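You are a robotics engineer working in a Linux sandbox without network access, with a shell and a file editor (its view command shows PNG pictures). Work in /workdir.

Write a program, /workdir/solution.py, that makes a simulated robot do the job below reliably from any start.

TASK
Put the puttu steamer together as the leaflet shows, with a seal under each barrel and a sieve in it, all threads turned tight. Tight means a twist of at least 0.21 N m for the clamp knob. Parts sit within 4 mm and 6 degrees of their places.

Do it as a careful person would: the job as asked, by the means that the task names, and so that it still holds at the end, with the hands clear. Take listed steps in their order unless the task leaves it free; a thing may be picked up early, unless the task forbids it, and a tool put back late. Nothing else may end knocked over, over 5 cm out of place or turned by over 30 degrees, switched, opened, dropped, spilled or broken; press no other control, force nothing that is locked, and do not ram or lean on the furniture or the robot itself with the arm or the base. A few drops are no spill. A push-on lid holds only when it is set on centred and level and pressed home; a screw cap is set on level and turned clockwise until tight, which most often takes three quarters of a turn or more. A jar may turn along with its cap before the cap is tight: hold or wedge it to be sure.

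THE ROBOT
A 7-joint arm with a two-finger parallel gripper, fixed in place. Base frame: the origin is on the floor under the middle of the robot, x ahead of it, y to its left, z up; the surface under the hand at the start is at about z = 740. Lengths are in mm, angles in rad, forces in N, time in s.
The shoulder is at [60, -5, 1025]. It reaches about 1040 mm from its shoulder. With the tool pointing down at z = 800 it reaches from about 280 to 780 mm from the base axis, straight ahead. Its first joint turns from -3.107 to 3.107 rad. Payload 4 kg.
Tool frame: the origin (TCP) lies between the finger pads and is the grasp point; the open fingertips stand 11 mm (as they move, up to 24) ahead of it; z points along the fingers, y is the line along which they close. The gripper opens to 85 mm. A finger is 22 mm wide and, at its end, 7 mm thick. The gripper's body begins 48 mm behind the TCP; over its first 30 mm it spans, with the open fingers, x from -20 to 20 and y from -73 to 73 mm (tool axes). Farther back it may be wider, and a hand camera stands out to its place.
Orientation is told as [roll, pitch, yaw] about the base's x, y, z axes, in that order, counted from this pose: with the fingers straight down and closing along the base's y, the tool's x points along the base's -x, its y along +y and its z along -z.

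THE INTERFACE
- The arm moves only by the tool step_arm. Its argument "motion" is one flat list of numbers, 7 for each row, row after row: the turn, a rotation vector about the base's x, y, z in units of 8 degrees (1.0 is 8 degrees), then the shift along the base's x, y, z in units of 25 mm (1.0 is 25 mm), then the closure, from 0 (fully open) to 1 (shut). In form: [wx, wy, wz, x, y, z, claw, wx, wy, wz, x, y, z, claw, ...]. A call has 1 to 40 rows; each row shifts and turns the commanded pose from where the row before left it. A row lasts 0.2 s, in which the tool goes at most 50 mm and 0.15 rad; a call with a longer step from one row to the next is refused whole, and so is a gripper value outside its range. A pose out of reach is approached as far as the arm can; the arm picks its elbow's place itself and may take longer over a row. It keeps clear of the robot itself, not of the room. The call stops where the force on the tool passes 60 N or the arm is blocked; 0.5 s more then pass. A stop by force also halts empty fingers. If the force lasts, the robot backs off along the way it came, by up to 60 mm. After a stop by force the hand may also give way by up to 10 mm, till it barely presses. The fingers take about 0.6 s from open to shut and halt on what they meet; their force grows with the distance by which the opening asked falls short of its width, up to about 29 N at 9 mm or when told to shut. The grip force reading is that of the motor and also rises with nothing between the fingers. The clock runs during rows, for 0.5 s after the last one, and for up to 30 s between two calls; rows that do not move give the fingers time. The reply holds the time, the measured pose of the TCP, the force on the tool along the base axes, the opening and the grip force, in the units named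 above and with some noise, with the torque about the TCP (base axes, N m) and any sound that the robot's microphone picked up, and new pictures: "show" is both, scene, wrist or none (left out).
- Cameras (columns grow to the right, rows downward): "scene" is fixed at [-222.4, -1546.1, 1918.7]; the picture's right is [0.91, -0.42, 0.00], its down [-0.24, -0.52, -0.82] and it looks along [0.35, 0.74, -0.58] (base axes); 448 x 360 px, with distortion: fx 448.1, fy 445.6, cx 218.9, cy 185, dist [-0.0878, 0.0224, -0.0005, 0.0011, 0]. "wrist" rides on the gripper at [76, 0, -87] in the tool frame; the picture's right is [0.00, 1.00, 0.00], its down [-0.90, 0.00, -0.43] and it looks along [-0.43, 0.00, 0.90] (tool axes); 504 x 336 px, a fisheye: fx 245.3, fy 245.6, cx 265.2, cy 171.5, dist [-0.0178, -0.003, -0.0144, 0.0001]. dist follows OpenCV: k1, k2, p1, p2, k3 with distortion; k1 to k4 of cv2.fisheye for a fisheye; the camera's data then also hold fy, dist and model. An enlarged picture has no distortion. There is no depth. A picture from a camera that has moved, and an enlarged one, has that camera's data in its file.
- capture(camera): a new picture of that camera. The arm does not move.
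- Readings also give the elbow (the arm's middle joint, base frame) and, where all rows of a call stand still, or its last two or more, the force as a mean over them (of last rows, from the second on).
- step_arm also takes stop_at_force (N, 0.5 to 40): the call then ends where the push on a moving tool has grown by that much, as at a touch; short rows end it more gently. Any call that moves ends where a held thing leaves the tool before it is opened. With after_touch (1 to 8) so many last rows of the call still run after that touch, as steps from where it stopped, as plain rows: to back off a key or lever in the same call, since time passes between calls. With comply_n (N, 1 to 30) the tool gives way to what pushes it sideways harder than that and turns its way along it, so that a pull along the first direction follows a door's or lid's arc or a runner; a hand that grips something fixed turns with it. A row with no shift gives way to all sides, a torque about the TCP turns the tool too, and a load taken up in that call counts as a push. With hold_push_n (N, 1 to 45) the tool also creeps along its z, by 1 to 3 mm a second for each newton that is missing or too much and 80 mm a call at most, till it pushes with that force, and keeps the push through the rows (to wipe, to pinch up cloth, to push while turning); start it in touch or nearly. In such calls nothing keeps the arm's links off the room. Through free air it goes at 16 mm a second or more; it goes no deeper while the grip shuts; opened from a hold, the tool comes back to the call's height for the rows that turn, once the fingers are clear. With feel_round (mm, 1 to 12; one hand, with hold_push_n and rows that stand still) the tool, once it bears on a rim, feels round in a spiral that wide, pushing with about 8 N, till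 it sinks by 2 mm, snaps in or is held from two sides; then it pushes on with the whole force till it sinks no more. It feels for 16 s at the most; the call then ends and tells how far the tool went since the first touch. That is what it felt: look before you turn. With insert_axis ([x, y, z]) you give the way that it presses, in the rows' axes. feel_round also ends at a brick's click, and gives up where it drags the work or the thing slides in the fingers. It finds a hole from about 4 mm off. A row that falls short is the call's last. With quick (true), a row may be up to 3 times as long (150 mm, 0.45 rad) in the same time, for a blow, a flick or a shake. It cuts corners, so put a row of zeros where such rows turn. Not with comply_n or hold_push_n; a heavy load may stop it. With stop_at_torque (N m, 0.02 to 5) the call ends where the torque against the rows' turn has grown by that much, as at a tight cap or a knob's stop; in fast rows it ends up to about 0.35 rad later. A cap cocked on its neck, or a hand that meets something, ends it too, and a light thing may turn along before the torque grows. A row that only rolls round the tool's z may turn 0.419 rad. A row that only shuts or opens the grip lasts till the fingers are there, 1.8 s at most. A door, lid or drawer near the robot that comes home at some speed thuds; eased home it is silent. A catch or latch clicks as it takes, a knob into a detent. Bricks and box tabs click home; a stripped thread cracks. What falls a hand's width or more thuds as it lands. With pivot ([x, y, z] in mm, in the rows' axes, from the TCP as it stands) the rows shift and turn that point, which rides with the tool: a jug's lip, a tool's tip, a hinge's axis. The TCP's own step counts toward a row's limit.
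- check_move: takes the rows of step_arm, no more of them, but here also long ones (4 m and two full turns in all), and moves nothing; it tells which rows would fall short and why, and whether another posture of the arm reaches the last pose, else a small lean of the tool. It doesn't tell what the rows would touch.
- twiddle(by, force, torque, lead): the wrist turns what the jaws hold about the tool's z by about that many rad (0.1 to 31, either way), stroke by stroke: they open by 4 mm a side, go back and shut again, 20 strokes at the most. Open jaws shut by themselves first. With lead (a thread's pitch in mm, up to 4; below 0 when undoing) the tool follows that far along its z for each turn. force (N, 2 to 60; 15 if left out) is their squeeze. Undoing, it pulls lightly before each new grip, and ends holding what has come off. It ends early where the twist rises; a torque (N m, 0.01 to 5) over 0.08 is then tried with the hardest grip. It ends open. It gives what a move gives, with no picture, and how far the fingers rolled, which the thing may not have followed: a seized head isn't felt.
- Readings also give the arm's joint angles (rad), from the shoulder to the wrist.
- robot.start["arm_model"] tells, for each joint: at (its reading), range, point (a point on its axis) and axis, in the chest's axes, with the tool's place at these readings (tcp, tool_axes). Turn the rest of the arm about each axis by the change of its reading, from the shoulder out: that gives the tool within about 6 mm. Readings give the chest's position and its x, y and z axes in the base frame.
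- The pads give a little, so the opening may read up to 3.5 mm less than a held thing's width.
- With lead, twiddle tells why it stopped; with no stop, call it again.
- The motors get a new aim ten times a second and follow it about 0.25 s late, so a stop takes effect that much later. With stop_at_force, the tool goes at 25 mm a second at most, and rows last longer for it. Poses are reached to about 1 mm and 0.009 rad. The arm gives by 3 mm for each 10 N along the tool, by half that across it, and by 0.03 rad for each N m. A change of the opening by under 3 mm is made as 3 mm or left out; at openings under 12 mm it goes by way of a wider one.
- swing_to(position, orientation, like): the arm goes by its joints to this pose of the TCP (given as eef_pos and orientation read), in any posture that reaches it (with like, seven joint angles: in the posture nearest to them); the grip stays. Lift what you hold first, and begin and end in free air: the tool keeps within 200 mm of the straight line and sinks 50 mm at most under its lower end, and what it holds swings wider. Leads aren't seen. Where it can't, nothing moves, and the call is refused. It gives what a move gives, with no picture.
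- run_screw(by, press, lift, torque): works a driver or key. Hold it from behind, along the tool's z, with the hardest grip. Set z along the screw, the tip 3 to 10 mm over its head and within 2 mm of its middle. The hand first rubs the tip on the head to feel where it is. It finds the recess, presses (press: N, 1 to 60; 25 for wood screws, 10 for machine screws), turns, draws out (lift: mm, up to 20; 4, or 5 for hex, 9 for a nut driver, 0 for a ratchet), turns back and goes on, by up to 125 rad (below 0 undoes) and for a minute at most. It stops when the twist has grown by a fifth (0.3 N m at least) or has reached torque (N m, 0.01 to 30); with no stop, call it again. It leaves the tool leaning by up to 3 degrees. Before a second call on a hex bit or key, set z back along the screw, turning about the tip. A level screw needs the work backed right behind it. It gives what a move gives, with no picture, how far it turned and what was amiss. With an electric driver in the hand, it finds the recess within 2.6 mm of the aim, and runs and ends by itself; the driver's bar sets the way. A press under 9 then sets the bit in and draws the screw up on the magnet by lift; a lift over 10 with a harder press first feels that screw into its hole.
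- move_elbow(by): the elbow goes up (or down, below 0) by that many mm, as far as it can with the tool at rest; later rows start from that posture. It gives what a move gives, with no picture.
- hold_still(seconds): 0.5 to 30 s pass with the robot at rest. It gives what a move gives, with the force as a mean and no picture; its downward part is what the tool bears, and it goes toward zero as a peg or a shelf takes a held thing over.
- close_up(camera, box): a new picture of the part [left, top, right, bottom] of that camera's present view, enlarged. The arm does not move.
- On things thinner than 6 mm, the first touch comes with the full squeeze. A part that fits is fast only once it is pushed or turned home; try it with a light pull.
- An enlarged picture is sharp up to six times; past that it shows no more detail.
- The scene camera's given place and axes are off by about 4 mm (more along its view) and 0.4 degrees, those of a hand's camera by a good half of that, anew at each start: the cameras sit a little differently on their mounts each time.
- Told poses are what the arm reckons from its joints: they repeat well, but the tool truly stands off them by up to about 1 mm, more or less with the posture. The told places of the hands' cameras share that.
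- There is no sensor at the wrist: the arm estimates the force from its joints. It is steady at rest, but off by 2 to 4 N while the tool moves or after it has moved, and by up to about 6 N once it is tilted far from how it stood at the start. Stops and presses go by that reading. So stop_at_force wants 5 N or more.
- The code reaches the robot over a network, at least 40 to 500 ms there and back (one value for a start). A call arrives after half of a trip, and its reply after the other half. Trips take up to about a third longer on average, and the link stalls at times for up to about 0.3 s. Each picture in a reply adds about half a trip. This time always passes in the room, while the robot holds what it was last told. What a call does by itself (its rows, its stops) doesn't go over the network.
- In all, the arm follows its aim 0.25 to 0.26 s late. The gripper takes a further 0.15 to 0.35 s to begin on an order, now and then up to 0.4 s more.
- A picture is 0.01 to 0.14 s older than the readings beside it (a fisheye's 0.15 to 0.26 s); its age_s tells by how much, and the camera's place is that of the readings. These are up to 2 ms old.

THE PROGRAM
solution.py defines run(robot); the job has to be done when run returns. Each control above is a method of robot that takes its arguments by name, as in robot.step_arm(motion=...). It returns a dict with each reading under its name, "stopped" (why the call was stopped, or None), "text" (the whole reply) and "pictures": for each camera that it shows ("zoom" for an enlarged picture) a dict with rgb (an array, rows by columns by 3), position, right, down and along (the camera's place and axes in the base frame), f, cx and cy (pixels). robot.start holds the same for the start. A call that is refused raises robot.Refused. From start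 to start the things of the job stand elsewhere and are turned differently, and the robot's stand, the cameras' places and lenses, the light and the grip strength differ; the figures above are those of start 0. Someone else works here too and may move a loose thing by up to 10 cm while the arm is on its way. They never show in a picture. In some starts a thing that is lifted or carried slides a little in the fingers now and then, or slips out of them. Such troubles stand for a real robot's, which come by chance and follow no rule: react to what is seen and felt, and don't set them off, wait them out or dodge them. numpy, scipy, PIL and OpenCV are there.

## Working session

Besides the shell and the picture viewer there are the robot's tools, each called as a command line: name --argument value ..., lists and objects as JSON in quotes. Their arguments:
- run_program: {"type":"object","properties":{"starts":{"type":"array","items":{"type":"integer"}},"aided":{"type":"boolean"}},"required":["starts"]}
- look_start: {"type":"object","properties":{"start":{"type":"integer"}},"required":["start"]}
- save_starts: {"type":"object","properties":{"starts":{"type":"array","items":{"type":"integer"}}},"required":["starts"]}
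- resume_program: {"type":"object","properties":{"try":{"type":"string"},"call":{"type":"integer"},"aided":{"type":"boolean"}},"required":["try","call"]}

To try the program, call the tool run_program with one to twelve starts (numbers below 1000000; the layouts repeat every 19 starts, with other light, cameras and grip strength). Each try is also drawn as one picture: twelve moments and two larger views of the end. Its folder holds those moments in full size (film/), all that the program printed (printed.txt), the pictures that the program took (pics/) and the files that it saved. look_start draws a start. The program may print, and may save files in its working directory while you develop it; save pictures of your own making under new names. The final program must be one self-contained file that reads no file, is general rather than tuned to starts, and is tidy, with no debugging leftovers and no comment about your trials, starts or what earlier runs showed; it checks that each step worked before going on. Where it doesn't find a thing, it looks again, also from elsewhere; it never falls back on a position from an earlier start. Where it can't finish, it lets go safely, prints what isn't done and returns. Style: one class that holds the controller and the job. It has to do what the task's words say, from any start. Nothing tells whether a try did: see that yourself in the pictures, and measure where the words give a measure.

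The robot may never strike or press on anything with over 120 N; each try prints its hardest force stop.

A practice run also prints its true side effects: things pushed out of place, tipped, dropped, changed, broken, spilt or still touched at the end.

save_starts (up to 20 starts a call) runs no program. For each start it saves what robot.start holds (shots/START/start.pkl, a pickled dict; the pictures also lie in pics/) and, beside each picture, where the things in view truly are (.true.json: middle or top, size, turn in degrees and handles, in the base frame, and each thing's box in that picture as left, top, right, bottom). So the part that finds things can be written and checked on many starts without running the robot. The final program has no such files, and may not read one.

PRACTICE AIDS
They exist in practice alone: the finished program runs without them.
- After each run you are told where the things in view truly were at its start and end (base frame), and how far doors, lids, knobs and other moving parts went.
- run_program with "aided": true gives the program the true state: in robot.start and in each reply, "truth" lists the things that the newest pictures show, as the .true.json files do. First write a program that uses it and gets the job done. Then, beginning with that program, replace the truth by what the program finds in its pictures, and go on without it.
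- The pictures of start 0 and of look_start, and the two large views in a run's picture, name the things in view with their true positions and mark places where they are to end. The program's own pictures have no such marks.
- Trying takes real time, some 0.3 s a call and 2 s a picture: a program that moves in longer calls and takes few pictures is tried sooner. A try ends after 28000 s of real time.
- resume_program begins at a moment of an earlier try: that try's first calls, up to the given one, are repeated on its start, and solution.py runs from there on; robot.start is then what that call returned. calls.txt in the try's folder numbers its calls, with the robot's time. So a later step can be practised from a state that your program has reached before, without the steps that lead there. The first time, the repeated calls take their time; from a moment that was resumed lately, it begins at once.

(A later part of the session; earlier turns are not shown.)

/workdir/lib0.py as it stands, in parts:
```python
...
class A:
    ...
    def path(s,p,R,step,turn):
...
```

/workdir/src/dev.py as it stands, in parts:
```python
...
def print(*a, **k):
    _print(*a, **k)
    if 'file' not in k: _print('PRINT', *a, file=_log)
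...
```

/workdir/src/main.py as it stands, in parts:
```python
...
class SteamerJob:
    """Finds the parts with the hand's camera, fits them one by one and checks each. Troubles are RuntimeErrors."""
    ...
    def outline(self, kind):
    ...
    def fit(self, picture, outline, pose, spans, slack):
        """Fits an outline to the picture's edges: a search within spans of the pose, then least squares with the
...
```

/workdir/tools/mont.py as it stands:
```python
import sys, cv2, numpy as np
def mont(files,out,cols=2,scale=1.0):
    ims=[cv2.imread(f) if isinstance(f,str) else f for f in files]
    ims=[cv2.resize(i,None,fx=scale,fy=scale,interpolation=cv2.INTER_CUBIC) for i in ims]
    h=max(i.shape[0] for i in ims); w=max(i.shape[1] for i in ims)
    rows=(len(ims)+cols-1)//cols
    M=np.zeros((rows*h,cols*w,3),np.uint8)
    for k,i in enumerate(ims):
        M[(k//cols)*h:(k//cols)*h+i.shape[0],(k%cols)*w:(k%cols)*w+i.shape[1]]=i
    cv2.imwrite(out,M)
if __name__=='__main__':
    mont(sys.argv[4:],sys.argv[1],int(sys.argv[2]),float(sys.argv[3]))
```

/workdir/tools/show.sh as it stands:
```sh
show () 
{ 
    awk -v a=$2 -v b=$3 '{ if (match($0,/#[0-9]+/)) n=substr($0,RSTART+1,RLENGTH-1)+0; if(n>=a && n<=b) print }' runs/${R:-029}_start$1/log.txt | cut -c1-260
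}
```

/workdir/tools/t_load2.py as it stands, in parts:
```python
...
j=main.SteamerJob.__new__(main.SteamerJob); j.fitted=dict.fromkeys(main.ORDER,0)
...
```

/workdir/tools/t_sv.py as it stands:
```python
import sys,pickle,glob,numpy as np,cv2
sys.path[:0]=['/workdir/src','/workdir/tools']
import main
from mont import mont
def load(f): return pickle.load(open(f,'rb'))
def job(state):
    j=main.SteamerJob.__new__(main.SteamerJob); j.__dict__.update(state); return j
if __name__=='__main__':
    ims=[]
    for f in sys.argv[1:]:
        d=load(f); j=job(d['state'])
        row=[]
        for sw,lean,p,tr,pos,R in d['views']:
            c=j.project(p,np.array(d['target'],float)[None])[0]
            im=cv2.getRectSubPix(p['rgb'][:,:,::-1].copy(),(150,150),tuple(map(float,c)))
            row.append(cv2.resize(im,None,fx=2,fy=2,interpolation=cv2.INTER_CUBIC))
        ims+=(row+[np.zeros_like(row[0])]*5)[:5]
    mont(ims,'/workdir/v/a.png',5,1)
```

```bash
cd /workdir; . tools/show.sh; show 5 30 75 | cut -c1-230; for k in 0 5 6 9 13 8; do echo == $k; grep -E "PRINT (the|stop|no)|NEWPLACE|HELD" runs/029_start$k/log.txt | cut -c1-130 | awk '!/HELD/ || c++<6' | head -24; done
```

```text
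FIT 006_calibrate_deck #30 share 0.86 at [521.83 185.12 738.54] d [ 0.58 -3.63 -1.46] [0.03 0.16 0.04] err [-2.71 -2.58 -1.46]
  #31 t59.3 rows4  p[522.1, 190.1, 901.1] F[-3.0, -0.4, -2.3] T-0.06 w85.2 j7 0.464 e1335 ['mean force: [-2.81, -0.1, -1.85]']
ELBOW #32 t61.2 [297.2, 38.1, 1370.1] [522.1, 190.4, 901.2] [0.183, 0.613, -0.332, 1.534, 0.223, 1.03, 0.773] None
  #33 t64.9 rows15  p[519.3, 188.6, 845.3] F[-1.5, -0.2, 1.6] T-0.08 w85.2 j7 1.745 e1336 ['mean force: [-1.2, 0.11, 1.29]']
FIT 007_calibrate_deck #34 share 0.78 at [525.83 184.48 738.67] d [ 4.58 -4.27 -1.33] [-0.16  0.1   0.06] err [ 1.29 -3.23 -1.33]
CALIBRATE #34 t64.9 [ 1.13 -2.38 -2.33 -0.93  2.85  1.75]
DETECT #34 t64.9 ([], array([ 501.25, -121.25,  740.  ,    0.  ,    0.  ,    3.13]), [('dec', 526, 189, 0.86), ('gas', 574, -389, 0.78), ('sea', 316, 161, 0.81), ('sea', 314, 259, 0.76), ('sea', 319, 364, 0.69), ('lid', 374, -319,
  #35 t74.5 rows27  p[488.2, -117.8, 1000.9] F[0.8, 2.9, 0.6] T-0.23 w85.2 j7 0.007 e1441 ['mean force: [0.45, 2.74, 0.74]']
  #36 t75.4 rows1  p[488.2, -117.9, 1000.8] F[0.9, 2.9, 0.5] T-0.21 w85.2 j7 0.007 e1441 ['mean force: [0.81, 2.9, 0.47]']
FIT 008_measure_boiler_boiler #37 share 0.64 at [ 499.59 -120.03  740.  ] d [-1.66  1.22  0.  ] [0.   0.   0.53] 
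PLAN_GRASP #37 t75.4 ('gasket', 644, array([3.14, 0.  ]), -1)
  #38 t80.9 rows17  p[628.3, -316.9, 812.1] F[-1.3, -0.5, -0.1] T0.07 w30.0 j7 -0.089 e1242 ['mean force: [-1.46, -0.34, 0.1]']
FIT 009_pick_gasket #39 share 0.59 at [ 572.42 -389.76  740.  ] d [-1.33 -1.01  0.  ] [0. 0. 0.] err [0.42 0.24 0.5 ]
  #40 t82.5 rows3  p[626.9, -318.3, 785.8] F[-1.9, -0.4, 0.4] T-0.2 w30.0 j7 -0.086 e1231 ['mean force: [-1.4, 0.26, 0.05]']
  #41 t84.2 rows5 {'stop_at_force': 9} p[627.0, -318.2, 767.9] F[-1.7, -1.4, 2.3] T0.2 w30.0 j7 -0.084 e1222 
  #42 t85.5 rows1  p[627.0, -318.2, 767.8] F[-1.8, -1.3, 2.2] T0.27 w7.2 j7 -0.082 e1222 ['mean force: [-1.73, -1.4, 2.31]']
  #43 t87.1 rows5  p[626.6, -317.7, 780.0] F[-1.4, 1.2, -1.0] T-0.07 w7.2 j7 -0.084 e1229 ['mean force: [-1.52, 1.02, -1.17]']
PLAN_PLACING #43 t87.1 [2.49 0.  ]
  #44 t91.9 rows20  p[571.8, -65.7, 887.7] F[-1.8, 0.3, 0.9] T-0.07 w7.2 j7 -0.695 e1363 ['mean force: [-2.23, 0.32, 0.32]']
FIT 010_sight_seat_boiler #45 share 0.42 at [ 500.67 -119.63  740.  ] d [1.08 0.4  0.  ] [0.   0.   0.31] 
FIT 011_measure_load_gasket #46 share 0.67 at [ 499.54 -118.54  860.09] d [-0.12  1.73  2.65] [-0.29 -0.23  0.  ] err [ 0.54  0.46 -0.41]
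  #47 t94.1 rows3  p[572.3, -66.9, 887.6] F[-1.8, 0.8, 0.1] T0.02 w7.2 j7 -0.693 e1362 ['mean force: [-1.76, 0.74, 0.21]']
  #48 t95.6 rows4  p[572.6, -66.6, 854.6] F[-1.1, -0.9, 0.7] T-0.03 w7.2 j7 -0.686 e1351 ['mean force: [-0.8, -0.54, 0.61]']
  #49 t98.0 rows9 {'stop_at_force': 7} p[572.6, -66.5, 844.2] F[-2.8, -0.2, 2.7] T0.04 w7.2 j7 -0.684 e1347 ['stopped in row 9: the force on the tool changed by as much as was asked; the commanded pose now lies on the ro']
INSERT #49 t98.0 ('gasket', np.float64(76.8), array([-0.38,  0.26]))
  #50 t99.3 rows1  p[572.7, -66.4, 844.3] F[-1.9, 0.0, 0.2] T0.12 w17.2 j7 -0.684 e1347 ['mean force: [-2.26, -0.13, 1.5]']
  #51 t100.8 rows4  p[572.9, -66.7, 883.8] F[0.7, 1.8, -1.4] T0.11 w6.4 j7 -0.691 e1361 ['mean force: [0.56, 1.45, -1.34]']
  #52 t103.2 rows9  p[455.4, -197.2, 884.3] F[0.5, 2.4, 0.7] T0.21 w6.4 j7 -0.017 e1395 ['mean force: [-0.08, 2.1, 0.36]']
  #53 t106.9 rows15 {'stop_at_force': 7} p[455.0, -197.2, 848.5] F[-1.0, 1.3, 2.2] T0.09 w6.4 j7 -0.012 e1383 ['stopped in row 15: the force on the tool changed by as much as was asked; the commanded pose now lies on the r']
  #54 t108.3 rows4  p[455.0, -197.1, 883.6] F[-0.5, 2.4, -2.1] T-0.2 w6.4 j7 -0.017 e1395 ['mean force: [-0.64, 2.28, -1.71]']
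  #55 t111.0 rows10  p[589.0, -120.2, 883.2] F[-0.4, 0.6, 3.7] T0.02 w6.4 j7 -1.152 e1343 ['mean force: [-0.85, 0.0, 2.88]']
  #56 t115.0 rows15 {'stop_at_force': 7} p[590.5, -174.5, 856.7] F[-3.1, -7.6, -13.0] T-0.05 w6.8 j7 -1.114 e1330 ['stopped in row 15: the force on the tool changed by as much as was asked; the commanded pose now lies on the r']
NEWPLACE #57 boiler gasket [ 610. -124.  805.] 42
  #57 t116.8 rows6  p[601.3, -169.6, 890.4] F[-0.1, 0.5, 2.4] T0.08 w6.4 j7 -1.115 e1348 ['mean force: [-0.04, 0.4, 2.48]']
  #58 t118.1 rows3  p[601.4, -169.6, 883.8] F[-3.1, 2.2, 0.5] T0.06 w6.4 j7 -1.115 e1346 ['mean force: [-2.82, 1.9, 0.58]']
NEWPLACE #59 boiler gasket [ 594. -109.  807.] 42
  #59 t122.1 rows17  p[455.7, -43.0, 884.1] F[-0.5, -0.1, 0.2] T0.07 w6.4 j7 0.494 e1409 ['mean force: [-0.92, 0.1, 0.39]']
  #60 t125.8 rows15 {'stop_at_force': 7} p[456.0, -43.1, 843.2] F[0.3, -0.1, 2.8] T0.34 w6.8 j7 0.469 e1394 
GASKET [ 0.84  9.04 -4.46]
  #61 t127.3 rows4  p[455.0, -43.1, 883.5] F[-0.9, -0.6, -1.3] T-0.12 w6.4 j7 0.494 e1409 ['mean force: [-1.05, -0.34, -1.12]']
  #62 t130.0 rows10  p[455.0, -197.4, 883.6] F[-0.2, 0.3, -0.2] T0.01 w6.4 j7 -0.042 e1395 ['mean force: [-0.43, 0.96, 0.18]']
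  #63 t133.8 rows15 {'stop_at_force': 7} p[455.1, -196.8, 844.4] F[-2.2, -0.5, 2.6] T0.09 w6.4 j7 -0.037 e1381 ['stopped in row 15: the force on the tool changed by as much as was asked; the commanded pose now lies on the r']
  #64 t135.3 rows4  p[455.2, -197.0, 883.6] F[-2.8, 0.2, -1.4] T0.0 w6.4 j7 -0.04 e1395 ['mean force: [-2.67, 0.38, -1.11]']
NEWPLACE #65 boiler gasket [ 637. -109.  795.] 33
  #65 t137.9 rows10  p[589.3, -119.7, 883.7] F[-2.6, 1.2, -0.5] T-0.03 w6.4 j7 -1.175 e1344 ['mean force: [-2.14, 1.33, -0.48]']
  #66 t141.6 rows15 {'stop_at_force': 7} p[588.5, -119.9, 842.8] F[-0.3, -0.8, 1.5] T0.03 w6.4 j7 -1.157 e1329 
  #67 t143.1 rows4  p[588.7, -120.4, 883.3] F[0.2, 0.9, -1.1] T-0.02 w6.4 j7 -1.171 e1344 ['mean force: [-0.24, 0.65, -0.91]']
  #68 t147.1 rows17  p[455.4, -43.3, 883.2] F[-1.7, -0.3, 0.8] T-0.15 w6.4 j7 0.506 e1408 ['mean force: [-1.09, 0.21, 1.44]']
  #69 t151.1 rows15 {'stop_at_force': 7} p[455.3, -42.8, 844.1] F[-0.9, 1.0, 3.2] T-0.02 w6.4 j7 0.48 e1394 ['stopped in row 15: the force on the tool changed by as much as was asked; the commanded pose now lies on the r']
GASKET [-3.26 -4.86 -3.56]
PRINT the gasket does not sit right
INSTALL #69 t151.1 ('gasket',)
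  #70 t154.4 rows13  p[485.6, -116.4, 1000.2] F[-1.5, 1.2, -1.0] T-0.03 w6.4 j7 -0.005 e1441 ['mean force: [-1.43, 1.14, -0.67]']
  #71 t156.0 rows1  p[485.6, -116.5, 1000.1] F[-1.6, 1.3, -1.0] T0.0 w85.2 j7 -0.005 e1441 ['mean force: [-1.54, 1.23, -0.99]']
FIT 012_measure_boiler_boiler #72 share 0.15 at [ 503.96 -116.88  740.  ] d [4.37 3.15 0.  ] [0.   0.   1.46] 
PRINT the boiler is not where it was; looking again
  #73 t157.5 rows2  p[485.6, -116.5, 1000.1] F[-1.6, 1.3, -1.0] T0.01 w85.2 j7 -0.005 e1441 ['mean force: [-1.52, 1.23, -1.01]']
  #74 t159.8 rows8  p[386.0, -87.3, 1112.6] F[-0.7, 1.5, -1.6] T-0.13 w85.2 j7 0.023 e1438 ['mean force: [-0.79, 1.32, -0.94]']
== 0
HELD #51 gasket [-6.47  1.28  0.2 ] tilt 0
HELD #52 gasket [-6.03  0.69  0.63] tilt 0
PRINT the deck left the fingers; looking again
HELD #538 weight [-2.87 -0.35 12.  ] tilt 0
HELD #539 weight [-3.22 -0.57 12.59] tilt 0
HELD #542 weight [-2.   -0.22  3.38] tilt 0
HELD #543 weight [-1.83 -0.08  2.48] tilt 0
NEWPLACE #582 puttu barrel [316. 365. 808.] 0
PRINT stopped in row 23: the force on the tool passed its limit at 77 N (the readings are from after the stop); the commanded pose
NEWPLACE #584 puttu barrel [703. 328. 766.] 90
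== 5
NEWPLACE #57 boiler gasket [ 610. -124.  805.] 42
NEWPLACE #59 boiler gasket [ 594. -109.  807.] 42
NEWPLACE #65 boiler gasket [ 637. -109.  795.] 33
PRINT the gasket does not sit right
PRINT the boiler is not where it was; looking again
PRINT stopped in row 12: the held thing left the tool; the commanded pose is now the measured one; looking again
== 6
PRINT the gasket is not where it was; looking again
NEWPLACE #58 boiler gasket [  79. -822.  745.] 0
HELD #59 gasket [7.96 0.24 1.88] tilt 0
HELD #60 gasket [8.11 0.75 3.1 ] tilt 0
NEWPLACE #509 vent weight [440.  29. 756.] 1
NEWPLACE #510 vent weight [450.  36. 756.] 0
PRINT the weight is not where it was; looking again
NEWPLACE #535 nozzle seal [448. -16. 744.] 0
PRINT the weight left the fingers; looking again
PRINT the weight is not where it was; looking again
== 9
HELD #41 gasket [ 2.32 -0.49 -1.  ] tilt 1
HELD #42 gasket [ 2.57  0.31 -0.8 ] tilt 0
PRINT stopped in row 4: the held thing left the tool; the commanded pose is now the measured one; looking again
PRINT the seal left the fingers; looking again
HELD #630 barrel [-1.58 -0.63 -1.91] tilt 0
HELD #646 barrel [-1.27 -1.19 -2.07] tilt 0
NEWPLACE #688 barrel sieve [ 360. -419.  755.] 98
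PRINT the sieve left the fingers; looking again
PRINT no sieve is to be seen; looking again
PRINT no sieve is to be seen; looking again
== 13
NEWPLACE #34 boiler gasket [ 444. -413.  744.] 0
PRINT the gasket is not where it was; looking again
HELD #59 gasket [-5.42  0.27 -0.61] tilt 0
HELD #60 gasket [-7.37  0.51  1.56] tilt 1
HELD #622 barrel [-1.99  1.32 -1.77] tilt 1
HELD #638 barrel [-0.9   0.65 -4.6 ] tilt 0
PRINT the sieve left the fingers; looking again
NEWPLACE #665 barrel sieve [ 311. -386.  754.] 99
PRINT no sieve is to be seen; looking again
PRINT no sieve is to be seen; looking again
PRINT no sieve is to be seen; looking again
== 8
HELD #39 gasket [ 2.98  0.42 -0.3 ] tilt 0
HELD #40 gasket [ 2.72  0.47 -0.09] tilt 0
PRINT stopped in row 4: the held thing left the tool; the commanded pose is now the measured one; looking again
NEWPLACE #553 puttu barrel [-296.  482.   26.] 90
PRINT stopped in row 27: the force on the tool passed its limit at 65 N (the readings are from after the stop); the commanded pose
```

```bash
cd /workdir; . tools/show.sh; ls runs/029_start5 | head -30; sed -n 54,58p runs/029_start5/calls.txt | cut -c1-600; for k in 9 8; do n=$(grep -n "PRINT stopped in row 4" runs/029_start$k/log.txt | head -1 | cut -d: -f1); echo == $k; sed -n "$((n-9)),$((n+3))p" runs/029_start$k/log.txt | cut -c1-250; done
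```

```text
calls.txt
film
film.png
fits
log.txt
pics
printed.txt
solution.py
state105.pkl
state155.pkl
state69.pkl
survey18.pkl
survey202.pkl
survey214.pkl
survey34.pkl
survey87.pkl
54 108.3 s step_arm
55 111.0 s step_arm
56 115.0 s step_arm
57 116.8 s step_arm
58 118.1 s step_arm
== 9
  #519 t978.5 rows1  p[411.0, -193.7, 878.3] F[1.1, -0.9, 1.1] T0.09 w16.1 j7 0.461 e1394 ['mean force: [1.11, -0.99, 1.3]']
  #520 t979.9 rows3  p[411.4, -194.1, 892.2] F[0.1, 1.4, 1.3] T-0.02 w16.1 j7 0.438 e1399 ['mean force: [0.08, 1.24, 1.67]']
  #521 t981.3 rows3  p[411.2, -193.9, 893.3] F[0.2, 2.0, 1.8] T-0.05 w48.0 j7 0.436 e1399 ['mean force: [0.22, 1.91, 1.82]']
  #522 t982.7 rows3  p[420.4, -172.0, 893.4] F[0.5, -0.9, 1.1] T-0.09 w48.0 j7 0.426 e1401 ['mean force: [0.73, -0.56, 1.0]']
  #523 t986.5 rows15 {'stop_at_force': 14} p[421.3, -172.3, 857.8] F[-2.1, -0.3, 13.7] T0.07 w48.8 j7 0.478 e1389 
SEAL 0.15999999999996817
INSTALL #523 t986.5 ('seal',)
PLAN_GRASP #523 t986.5 ('seal', 471, array([3.14, 0.  ]), -1)
  #524 t988.1 rows25  p[432.1, -152.8, 909.9] F[0.8, 0.5, 1.3] T-0.01 w18.8 j7 0.38 e1406 ['stopped in row 4: the held thing left the tool; the commanded pose is now the measured one']
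PRINT stopped in row 4: the held thing left the tool; the commanded pose is now the measured one; looking again
  #525 t989.6 rows3  p[432.2, -152.8, 914.3] F[1.1, 0.1, 0.7] T-0.11 w18.8 j7 0.375 e1407 ['mean force: [1.06, 0.03, 0.72]']
  #526 t993.2 rows10  p[392.0, -58.5, 1113.2] F[-0.6, -0.3, 0.2] T-0.07 w85.2 j7 -0.173 e1435 ['mean force: [-0.57, -0.16, 0.7]']
  #528 t996.7 rows11  p[327.6, 193.2, 1115.4] F[1.3, 0.5, 1.6] T-0.16 w85.2 j7 -0.033 e1440 ['mean force: [0.85, 0.75, 1.41]']
== 8
  #512 t836.6 rows1  p[415.2, -91.9, 878.5] F[0.6, -0.4, -0.1] T0.15 w16.0 j7 0.332 e1414 ['mean force: [0.98, -0.16, -1.54]']
  #513 t837.8 rows3  p[414.7, -91.9, 892.3] F[1.6, -0.1, -2.2] T-0.17 w16.0 j7 0.312 e1418 ['mean force: [1.37, -0.02, -1.75]']
  #514 t839.0 rows3  p[415.1, -91.9, 893.2] F[2.7, -0.3, -1.4] T-0.11 w48.0 j7 0.311 e1418 ['mean force: [2.46, -0.32, -1.41]']
  #515 t840.2 rows3  p[420.2, -68.2, 893.5] F[-0.3, -1.3, -0.9] T-0.09 w48.0 j7 0.295 e1418 ['mean force: [0.0, -0.81, -0.89]']
  #516 t843.7 rows15 {'stop_at_force': 14} p[420.5, -68.7, 857.7] F[-1.6, 0.3, 11.9] T0.03 w48.8 j7 0.347 e1407 
SEAL 0.06000000000005912
INSTALL #516 t843.7 ('seal',)
PLAN_GRASP #516 t843.7 ('seal', 320, array([3.14, 0.  ]), -1)
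  #517 t845.1 rows18  p[420.3, -49.5, 909.3] F[0.6, 0.4, 0.1] T-0.16 w18.9 j7 0.255 e1424 ['stopped in row 4: the held thing left the tool; the commanded pose is now the measured one']
PRINT stopped in row 4: the held thing left the tool; the commanded pose is now the measured one; looking again
  #518 t846.3 rows3  p[420.4, -49.4, 914.7] F[2.1, -1.0, -0.6] T-0.08 w18.9 j7 0.25 e1425 ['mean force: [1.99, -0.69, -0.61]']
  #519 t850.3 rows11  p[388.3, 77.8, 1112.8] F[1.2, 0.5, -1.9] T-0.2 w85.2 j7 -0.063 e1438 ['mean force: [1.75, 0.25, -2.01]']
  #521 t853.2 rows11  p[229.5, 284.1, 1116.0] F[0.6, -3.0, -0.8] T0.03 w85.2 j7 0.049 e1440 ['mean force: [0.71, -2.3, -1.05]']
```

```bash
cd /workdir; cp solution.py /tmp/sol_029.py; cat > solution.py <<'EOF'
import numpy as np
def run(robot):
    print(robot.start['text'])
    r = robot.capture(camera='scene'); r = robot.capture(camera='wrist')
    print([(t['name'], t['centre'], t['tilt']) for t in r['truth'] if 'gask' in t['name']])
    r = robot.step_arm(motion=[0,0,0,0,0,-40/14/25,1-6/85]*14+[0,0,0,0,0,0,1-6/85], stop_at_force=7, show='both')
    print(r['text'])
    print([(t['name'], t['centre'], t['tilt']) for t in r['truth'] if 'gask' in t['name']])
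EOF
```

```text
(no output)
```

resume_program --try "runs/029_start5" --call 55 --aided true

```text
start 5: the program ran to its end; ended at 115 s after 3 calls; force stops 0; side effects: pt gasket is still touched; picture: runs/030_start5/film.png
truly, at the start (base frame, mm): boiler gasket middle [572.0, -390.0, 744.0], turned 92.0 degrees; nozzle deck middle [511.0, 189.0, 755.0], turned -95.0 degrees; vent weight middle [336.0, 71.0, 756.0], turned 37.0 degrees; nozzle seal middle [318.0, 360.0, 744.0], turned 23.0 degrees; puttu barrel middle [404.0, 389.0, 808.0], turned 169.0 degrees; barrel sieve middle [340.0, -675.0, 792.0], turned -147.0 degrees; barrel lid middle [373.0, -321.0, 756.0], turned -91.0 degrees; nozzle seal middle [317.0, 159.0, 744.0], turned 49.0 degrees; puttu barrel middle [686.0, 369.0, 808.0], turned 0.0 degrees; barrel sieve middle [431.0, -417.0, 792.0], turned -76.0 degrees; barrel lid middle [676.0, -574.0, 756.0], turned -52.0 degrees; nozzle seal middle [315.0, 256.0, 744.0], turned -94.0 degrees; puttu barrel middle [567.0, 409.0, 808.0], turned -158.0 degrees; barrel sieve middle [383.0, -586.0, 792.0], turned -100.0 degrees; barrel lid middle [344.0, -468.0, 756.0], turned -54.0 degrees; clamp knob middle [638.0, -142.0, 751.0], turned 108.0 degrees
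truly, at the end (base frame, mm): boiler gasket middle [499.0, -120.0, 820.0], turned 76.0 degrees; nozzle deck middle [511.0, 189.0, 755.0], turned -95.0 degrees; vent weight middle [336.0, 71.0, 756.0], turned 37.0 degrees; nozzle seal middle [318.0, 360.0, 744.0], turned 23.0 degrees; puttu barrel middle [404.0, 389.0, 808.0], turned 169.0 degrees; barrel sieve middle [340.0, -675.0, 792.0], turned -147.0 degrees; barrel lid middle [373.0, -321.0, 756.0], turned -91.0 degrees; nozzle seal middle [317.0, 159.0, 744.0], turned 49.0 degrees; barrel sieve middle [431.0, -417.0, 792.0], turned -76.0 degrees; barrel lid middle [676.0, -574.0, 756.0], turned -52.0 degrees; nozzle seal middle [315.0, 256.0, 744.0], turned -94.0 degrees; puttu barrel middle [567.0, 409.0, 808.0], turned -158.0 degrees; barrel sieve middle [383.0, -586.0, 792.0], turned -100.0 degrees; barrel lid middle [344.0, -468.0, 756.0], turned -54.0 degrees; clamp knob middle [638.0, -142.0, 751.0], turned 108.0 degrees; clamp knob middle [344.0, -392.0, 751.0], turned 101.0 degrees
clock: 111.0
eef_pos: [588.9, -120.3, 883.3]
orientation: [0.001, 0.0, 1.569]
ft_force: [-0.4, 0.6, 3.7]
mean force: [-0.85, 0.0, 2.88]
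torque: [-0.11, -0.06, 0.02]
grip_width: 6.4
grip_force: 0.0
joint angles: [-0.026, 0.707, 0.351, 1.403, -0.257, 1.077, -1.152]
elbow: [335.0, -13.1, 1342.9]
joints allow a turn about the tool's z of: [2.443, -5.061]
chest position: [0.1, -0.1, 1024.8]
chest axes: [[1.0, 0.0, 0.0], [0.0, 1.0, 0.0], [0.0, 0.0, 1.0]]
[('boiler gasket', [499.0, -120.0, 820.0], 0)]
clock: 115.1
eef_pos: [590.0, -120.2, 848.2]
orientation: [-0.005, 0.002, 1.569]
ft_force: [-1.3, -0.4, 8.8]
torque: [-0.03, 0.03, 0.16]
grip_width: 6.8
grip_force: 0.0
joint angles: [-0.031, 0.75, 0.339, 1.445, -0.276, 0.988, -1.134]
elbow: [348.1, -15.0, 1330.9]
joints allow a turn about the tool's z of: [2.443, -5.061]
chest position: [0.0, -0.1, 1024.8]
chest axes: [[1.0, 0.0, 0.0002], [0.0, 1.0, 0.0], [-0.0002, 0.0, 1.0]]
[('boiler gasket', [499.0, -120.0, 820.0], 0)]
```

```bash
cd /workdir; for d in runs/027_start* runs/029_start*; do echo $(basename $d) $(grep -E "^GASKET|INSERT.*gasket" $d/log.txt | sed -E 's/INSERT #[0-9]+ t[0-9.]+//; s/np.float64//' | tr -s ' ' | tr '\n' ' '); done; grep -h "^SEAL" runs/029_start*/log.txt | cut -c6-10 | tr '\n' ' '; grep -h -o "the commanded pose now lies.*" runs/0[12]*/printed.txt | head -2
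```

```text
027_start0 ('gasket', (77.3), array([ 0.63, -0.03])) GASKET [-0.06 -0.06 -0.36]
027_start1 ('gasket', (77.6), array([-0. , 0.57])) GASKET [0.44 0.34 0.54]
027_start11 ('gasket', (76.6), array([ 0.74, -0.44])) GASKET [0.44 0.34 0.54]
027_start12 ('gasket', (78.2), array([-0.33, -0.29])) GASKET [0.54 0.84 0.94]
027_start13 ('gasket', (77.0), array([0.43, 0.48])) GASKET [0.54 0.44 0.54]
027_start14
027_start3 ('gasket', (76.8), array([ 0.43, -0.2 ])) GASKET [ 0.74 -0.06 0.44]
027_start5 ('gasket', (77.2), array([-0.18, -0.13])) GASKET [1.04 1.04 0.94]
027_start6 ('gasket', (76.7), array([ 0.42, -0.33])) GASKET [0.64 0.44 0.54]
027_start7 ('gasket', (76.7), array([0.18, 0.05])) GASKET [0.84 0.64 0.74]
027_start8 ('gasket', (77.5), array([-0.1 , 0.63])) GASKET [ 0.54 -0.26 0.44]
027_start9 ('gasket', (77.1), array([0.32, 0.74])) GASKET [-0.56 0.44 0.64]
029_start0 ('gasket', (75.6), array([-0.1, 0.2])) GASKET [ 0.04 -0.06 -0.16]
029_start13 ('gasket', (76.6), array([-0.37, 0.43])) GASKET [0.64 0.64 0.54]
029_start14 ('gasket', (75.7), array([ 0.68, -0.53])) GASKET [0.14 0.04 0.14]
029_start15 ('gasket', (76.6), array([ 0.25, -0.52])) GASKET [0.94 1.04 0.84]
029_start16 ('gasket', (75.1), array([ 0.93, -0.1 ])) GASKET [0.44 0.64 0.74]
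029_start18 ('gasket', (74.4), array([ 0.35, -0.01])) GASKET [ 0.24 -0.16 0.24]
029_start2 ('gasket', (77.5), array([-0.61, 0.3 ])) GASKET [0.74 1.04 0.74]
029_start4 ('gasket', (76.2), array([-0.05, -0.71])) GASKET [0.24 0.64 0.44]
029_start5 ('gasket', (76.8), array([-0.38, 0.26])) GASKET [ 0.84 9.04 -4.46] GASKET [-3.26 -4.86 -3.56]
029_start6 ('gasket', (77.7), array([0.55, 0.25])) GASKET [0.54 0.74 0.54]
029_start8 ('gasket', (76.7), array([0.05, 0.2 ])) GASKET [0.64 0.34 0.54]
029_start9 ('gasket', (75.7), array([0.02, 0.37])) GASKET [-0.86 0.74 0.64]
-0.24 -0.34 0.759 0.560 0.360 0.060 -0.03 -0.34 0.460 0.360 0.360 0.360 -0.03 0.060 0.759 0.960 0.860 0.259 0.259 0.060 0.259 0.159 0.460 0.360 
```

```bash
cd /workdir; cat > /tmp/t.py <<'EOF'
import sys,pickle,glob,numpy as np
sys.path[:0]=['/workdir/src','/workdir/tools']
import main
np.set_printoptions(precision=2,suppress=True)
for d in sorted(glob.glob('runs/029_start*')+glob.glob('runs/027_start*')):
    fs=sorted(glob.glob(d+'/fits/*measure_boiler*.pkl')); ins=sorted(glob.glob(d+'/fits/*measure_load_gasket*.pkl'))
    fs=[f for f in fs if ins and f>ins[-1]]
    if not fs: continue
    F=pickle.load(open(fs[0],'rb')); j=main.SteamerJob.__new__(main.SteamerJob); j.mount=F['mount']; j.fitted=dict.fromkeys(main.ORDER,0)
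    seat=F['res']+[0,0,74.5,0,0,0]
    p,s=j.fit(F['pic'],j.outline('gasket'),seat,[6,6,0,0,0,0],[4,4,0,0,0,0])
    p2,s2=j.fit(F['pic'],j.outline('gasket'),seat,[6,6,0,0,0,0],[4,4,3,.05,.05,0])
    print(d[5:],round(F['share'],2),round(s,2),(p-seat)[:2],round(s2,2),(p2-seat)[:3],(p2-seat)[3:5]*57.3)
EOF
python3 /tmp/t.py; . tools/show.sh; for k in 0 6 9 13; do echo == $k; grep -n "left the fingers" runs/029_start$k/log.txt | cut -d: -f1 | while read n; do sed -n "$((n-4)),$((n-1))p" runs/029_start$k/log.txt | grep -v PLAN | cut -c1-150; done; done
```

```text
027_start0 0.48 0.37 [ 0.1  -0.08] 0.61 [ 1.12 -0.64  1.13] [0.81 1.78]
027_start1 0.42 0.48 [-0.15  0.48] 0.66 [0.25 1.47 0.75] [-2.39  1.07]
027_start11 0.38 0.32 [-0.47  0.34] 0.63 [ 0.08 -0.46  1.22] [1.04 1.54]
027_start12 0.37 0.29 [-0.18  0.75] 0.57 [-0.36  0.42  1.49] [0.03 0.48]
027_start13 0.39 0.5 [-0.39 -0.21] 0.61 [-1.04  0.4   1.06] [-1.49 -1.77]
027_start3 0.46 0.44 [-0.14 -0.1 ] 0.51 [-0.08 -0.53  0.73] [0.95 0.17]
027_start5 0.39 0.39 [-0.35 -0.02] 0.71 [-0.8  -0.07  1.39] [ 0.19 -0.38]
027_start6 0.39 0.39 [-0.32  0.29] 0.6 [-1.36 -0.12  0.96] [ 1.2  -2.81]
027_start7 0.4 0.46 [-0.05 -0.28] 0.72 [-0.41 -0.25  1.02] [-0.03 -0.48]
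027_start8 0.47 0.45 [0.27 0.05] 0.58 [ 0.26 -0.21  0.68] [0.74 0.46]
027_start9 0.47 0.52 [-0.06  0.08] 0.6 [-0.28  1.04  0.53] [-2.36 -0.54]
029_start0 0.46 0.55 [-0.09 -0.1 ] 0.67 [-0.03  0.76  0.88] [-2.08  0.28]
029_start13 0.38 0.35 [0.06 0.07] 0.67 [0.23 0.21 1.14] [0.12 0.74]
029_start14 0.44 0.55 [ 0.05 -0.12] 0.59 [ 0.45 -0.43  0.31] [0.64 1.09]
029_start15 0.37 0.24 [-1.    0.17] 0.5 [-0.61  0.53  1.65] [-0.17 -0.16]
029_start16 0.45 0.46 [0.05 0.04] 0.49 [ 0.03 -0.06  0.59] [0.19 0.08]
029_start18 0.5 0.5 [-0.11 -0.31] 0.49 [-0.25 -0.54 -0.21] [ 0.55 -0.05]
029_start2 0.4 0.42 [-0.53  0.17] 0.71 [-1.14  0.68  1.54] [-0.98 -1.64]
029_start4 0.44 0.43 [ 0.21 -0.71] 0.67 [-0.08 -1.3   1.39] [1.7  0.15]
029_start5 0.15 0.15 [5.75 4.1 ] 0.15 [4.32 2.67 2.79] [ 1.08 -3.34]
029_start6 0.4 0.38 [0.05 0.14] 0.57 [ 0.3  -0.09  0.82] [1.12 0.5 ]
029_start8 0.39 0.41 [-0.5   0.05] 0.6 [0.26 0.58 0.66] [-1.14  2.31]
029_start9 0.47 0.49 [ 0.1  -0.17] 0.62 [ 0.38 -0.72  0.49] [1.26 0.83]
== 0
  #75 t170.7 rows1  p[506.2, 146.6, 770.4] F[0.9, -0.5, 1.2] T-0.05 w8.1 j7 0.176 e1325 ['mean force: [0.78, -0.5, 1.19]']
  #76 t172.6 rows5  p[505.8, 146.7, 781.8] F[1.3, -0.7, -3.9] T-0.09 w8.1 j7 0.183 e1331 ['mean force: [1.03, -0.83, -4.12]']
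  #77 t174.1 rows22  p[506.7, 147.0, 888.0] F[0.4, -0.8, 0.7] T0.04 w0.0 j7 0.26 e1376 ['stopped in row 4: the held thing left the tool; the commanded
== 6
  #534 t894.9 rows5  p[450.8, 35.4, 789.7] F[-1.0, 1.8, 0.1] T-0.01 w22.0 j7 1.223 e1372 ['mean force: [-1.02, 1.8, 0.18]']
NEWPLACE #535 nozzle seal [448. -16. 744.] 0
  #535 t897.7 rows25  p[455.3, -145.6, 832.2] F[0.4, 0.9, -0.2] T0.06 w0.0 j7 0.86 e1379 ['stopped in row 11: the held thing left the tool; the comman
== 9
  #547 t1035.9 rows1  p[356.9, 364.7, 767.3] F[0.8, 1.0, 0.8] T0.01 w8.4 j7 -0.045 e1332 ['mean force: [0.74, 1.01, 0.86]']
  #548 t1037.7 rows5  p[357.1, 365.3, 779.1] F[1.1, -0.1, -1.1] T-0.01 w8.4 j7 -0.045 e1339 ['mean force: [1.1, -0.14, -0.96]']
  #549 t1040.2 rows28  p[441.3, 255.7, 822.5] F[-0.2, 0.8, 0.9] T-0.01 w0.0 j7 0.007 e1365 ['stopped in row 9: the held thing left the tool; the comma
  #687 t1335.9 rows5  p[576.2, -639.1, 869.0] F[-0.2, 1.2, -2.2] T-0.23 w12.8 j7 0.209 e1244 ['mean force: [-0.28, 1.27, -2.19]']
NEWPLACE #688 barrel sieve [ 360. -419.  755.] 98
  #688 t1340.7 rows36  p[421.7, -310.1, 971.6] F[-0.1, 0.2, -0.4] T-0.01 w0.0 j7 0.222 e1440 ['stopped in row 18: the held thing left the tool; the co
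== 13
  #662 t1167.8 rows1  p[305.4, -413.6, 855.1] F[-0.7, -0.3, 2.4] T0.14 w12.7 j7 -0.07 e1368 ['mean force: [-0.72, -0.29, 2.26]']
  #663 t1169.5 rows5  p[305.0, -413.2, 867.1] F[0.0, -0.3, -1.7] T-0.04 w12.7 j7 -0.068 e1373 ['mean force: [0.05, -0.43, -1.66]']
  #664 t1172.4 rows24  p[365.6, -300.8, 937.7] F[-0.3, -0.6, -0.2] T-0.01 w0.0 j7 -0.093 e1412 ['stopped in row 10: the held thing left the tool; the 
```

```bash
cd /workdir; python3 tools/t_sv.py runs/028_start3/stray_{5,6}*.pkl runs/028_start10/stray_{4,5,6}*.pkl runs/028_start7/stray_6*.pkl
```

```text
(no output)
```

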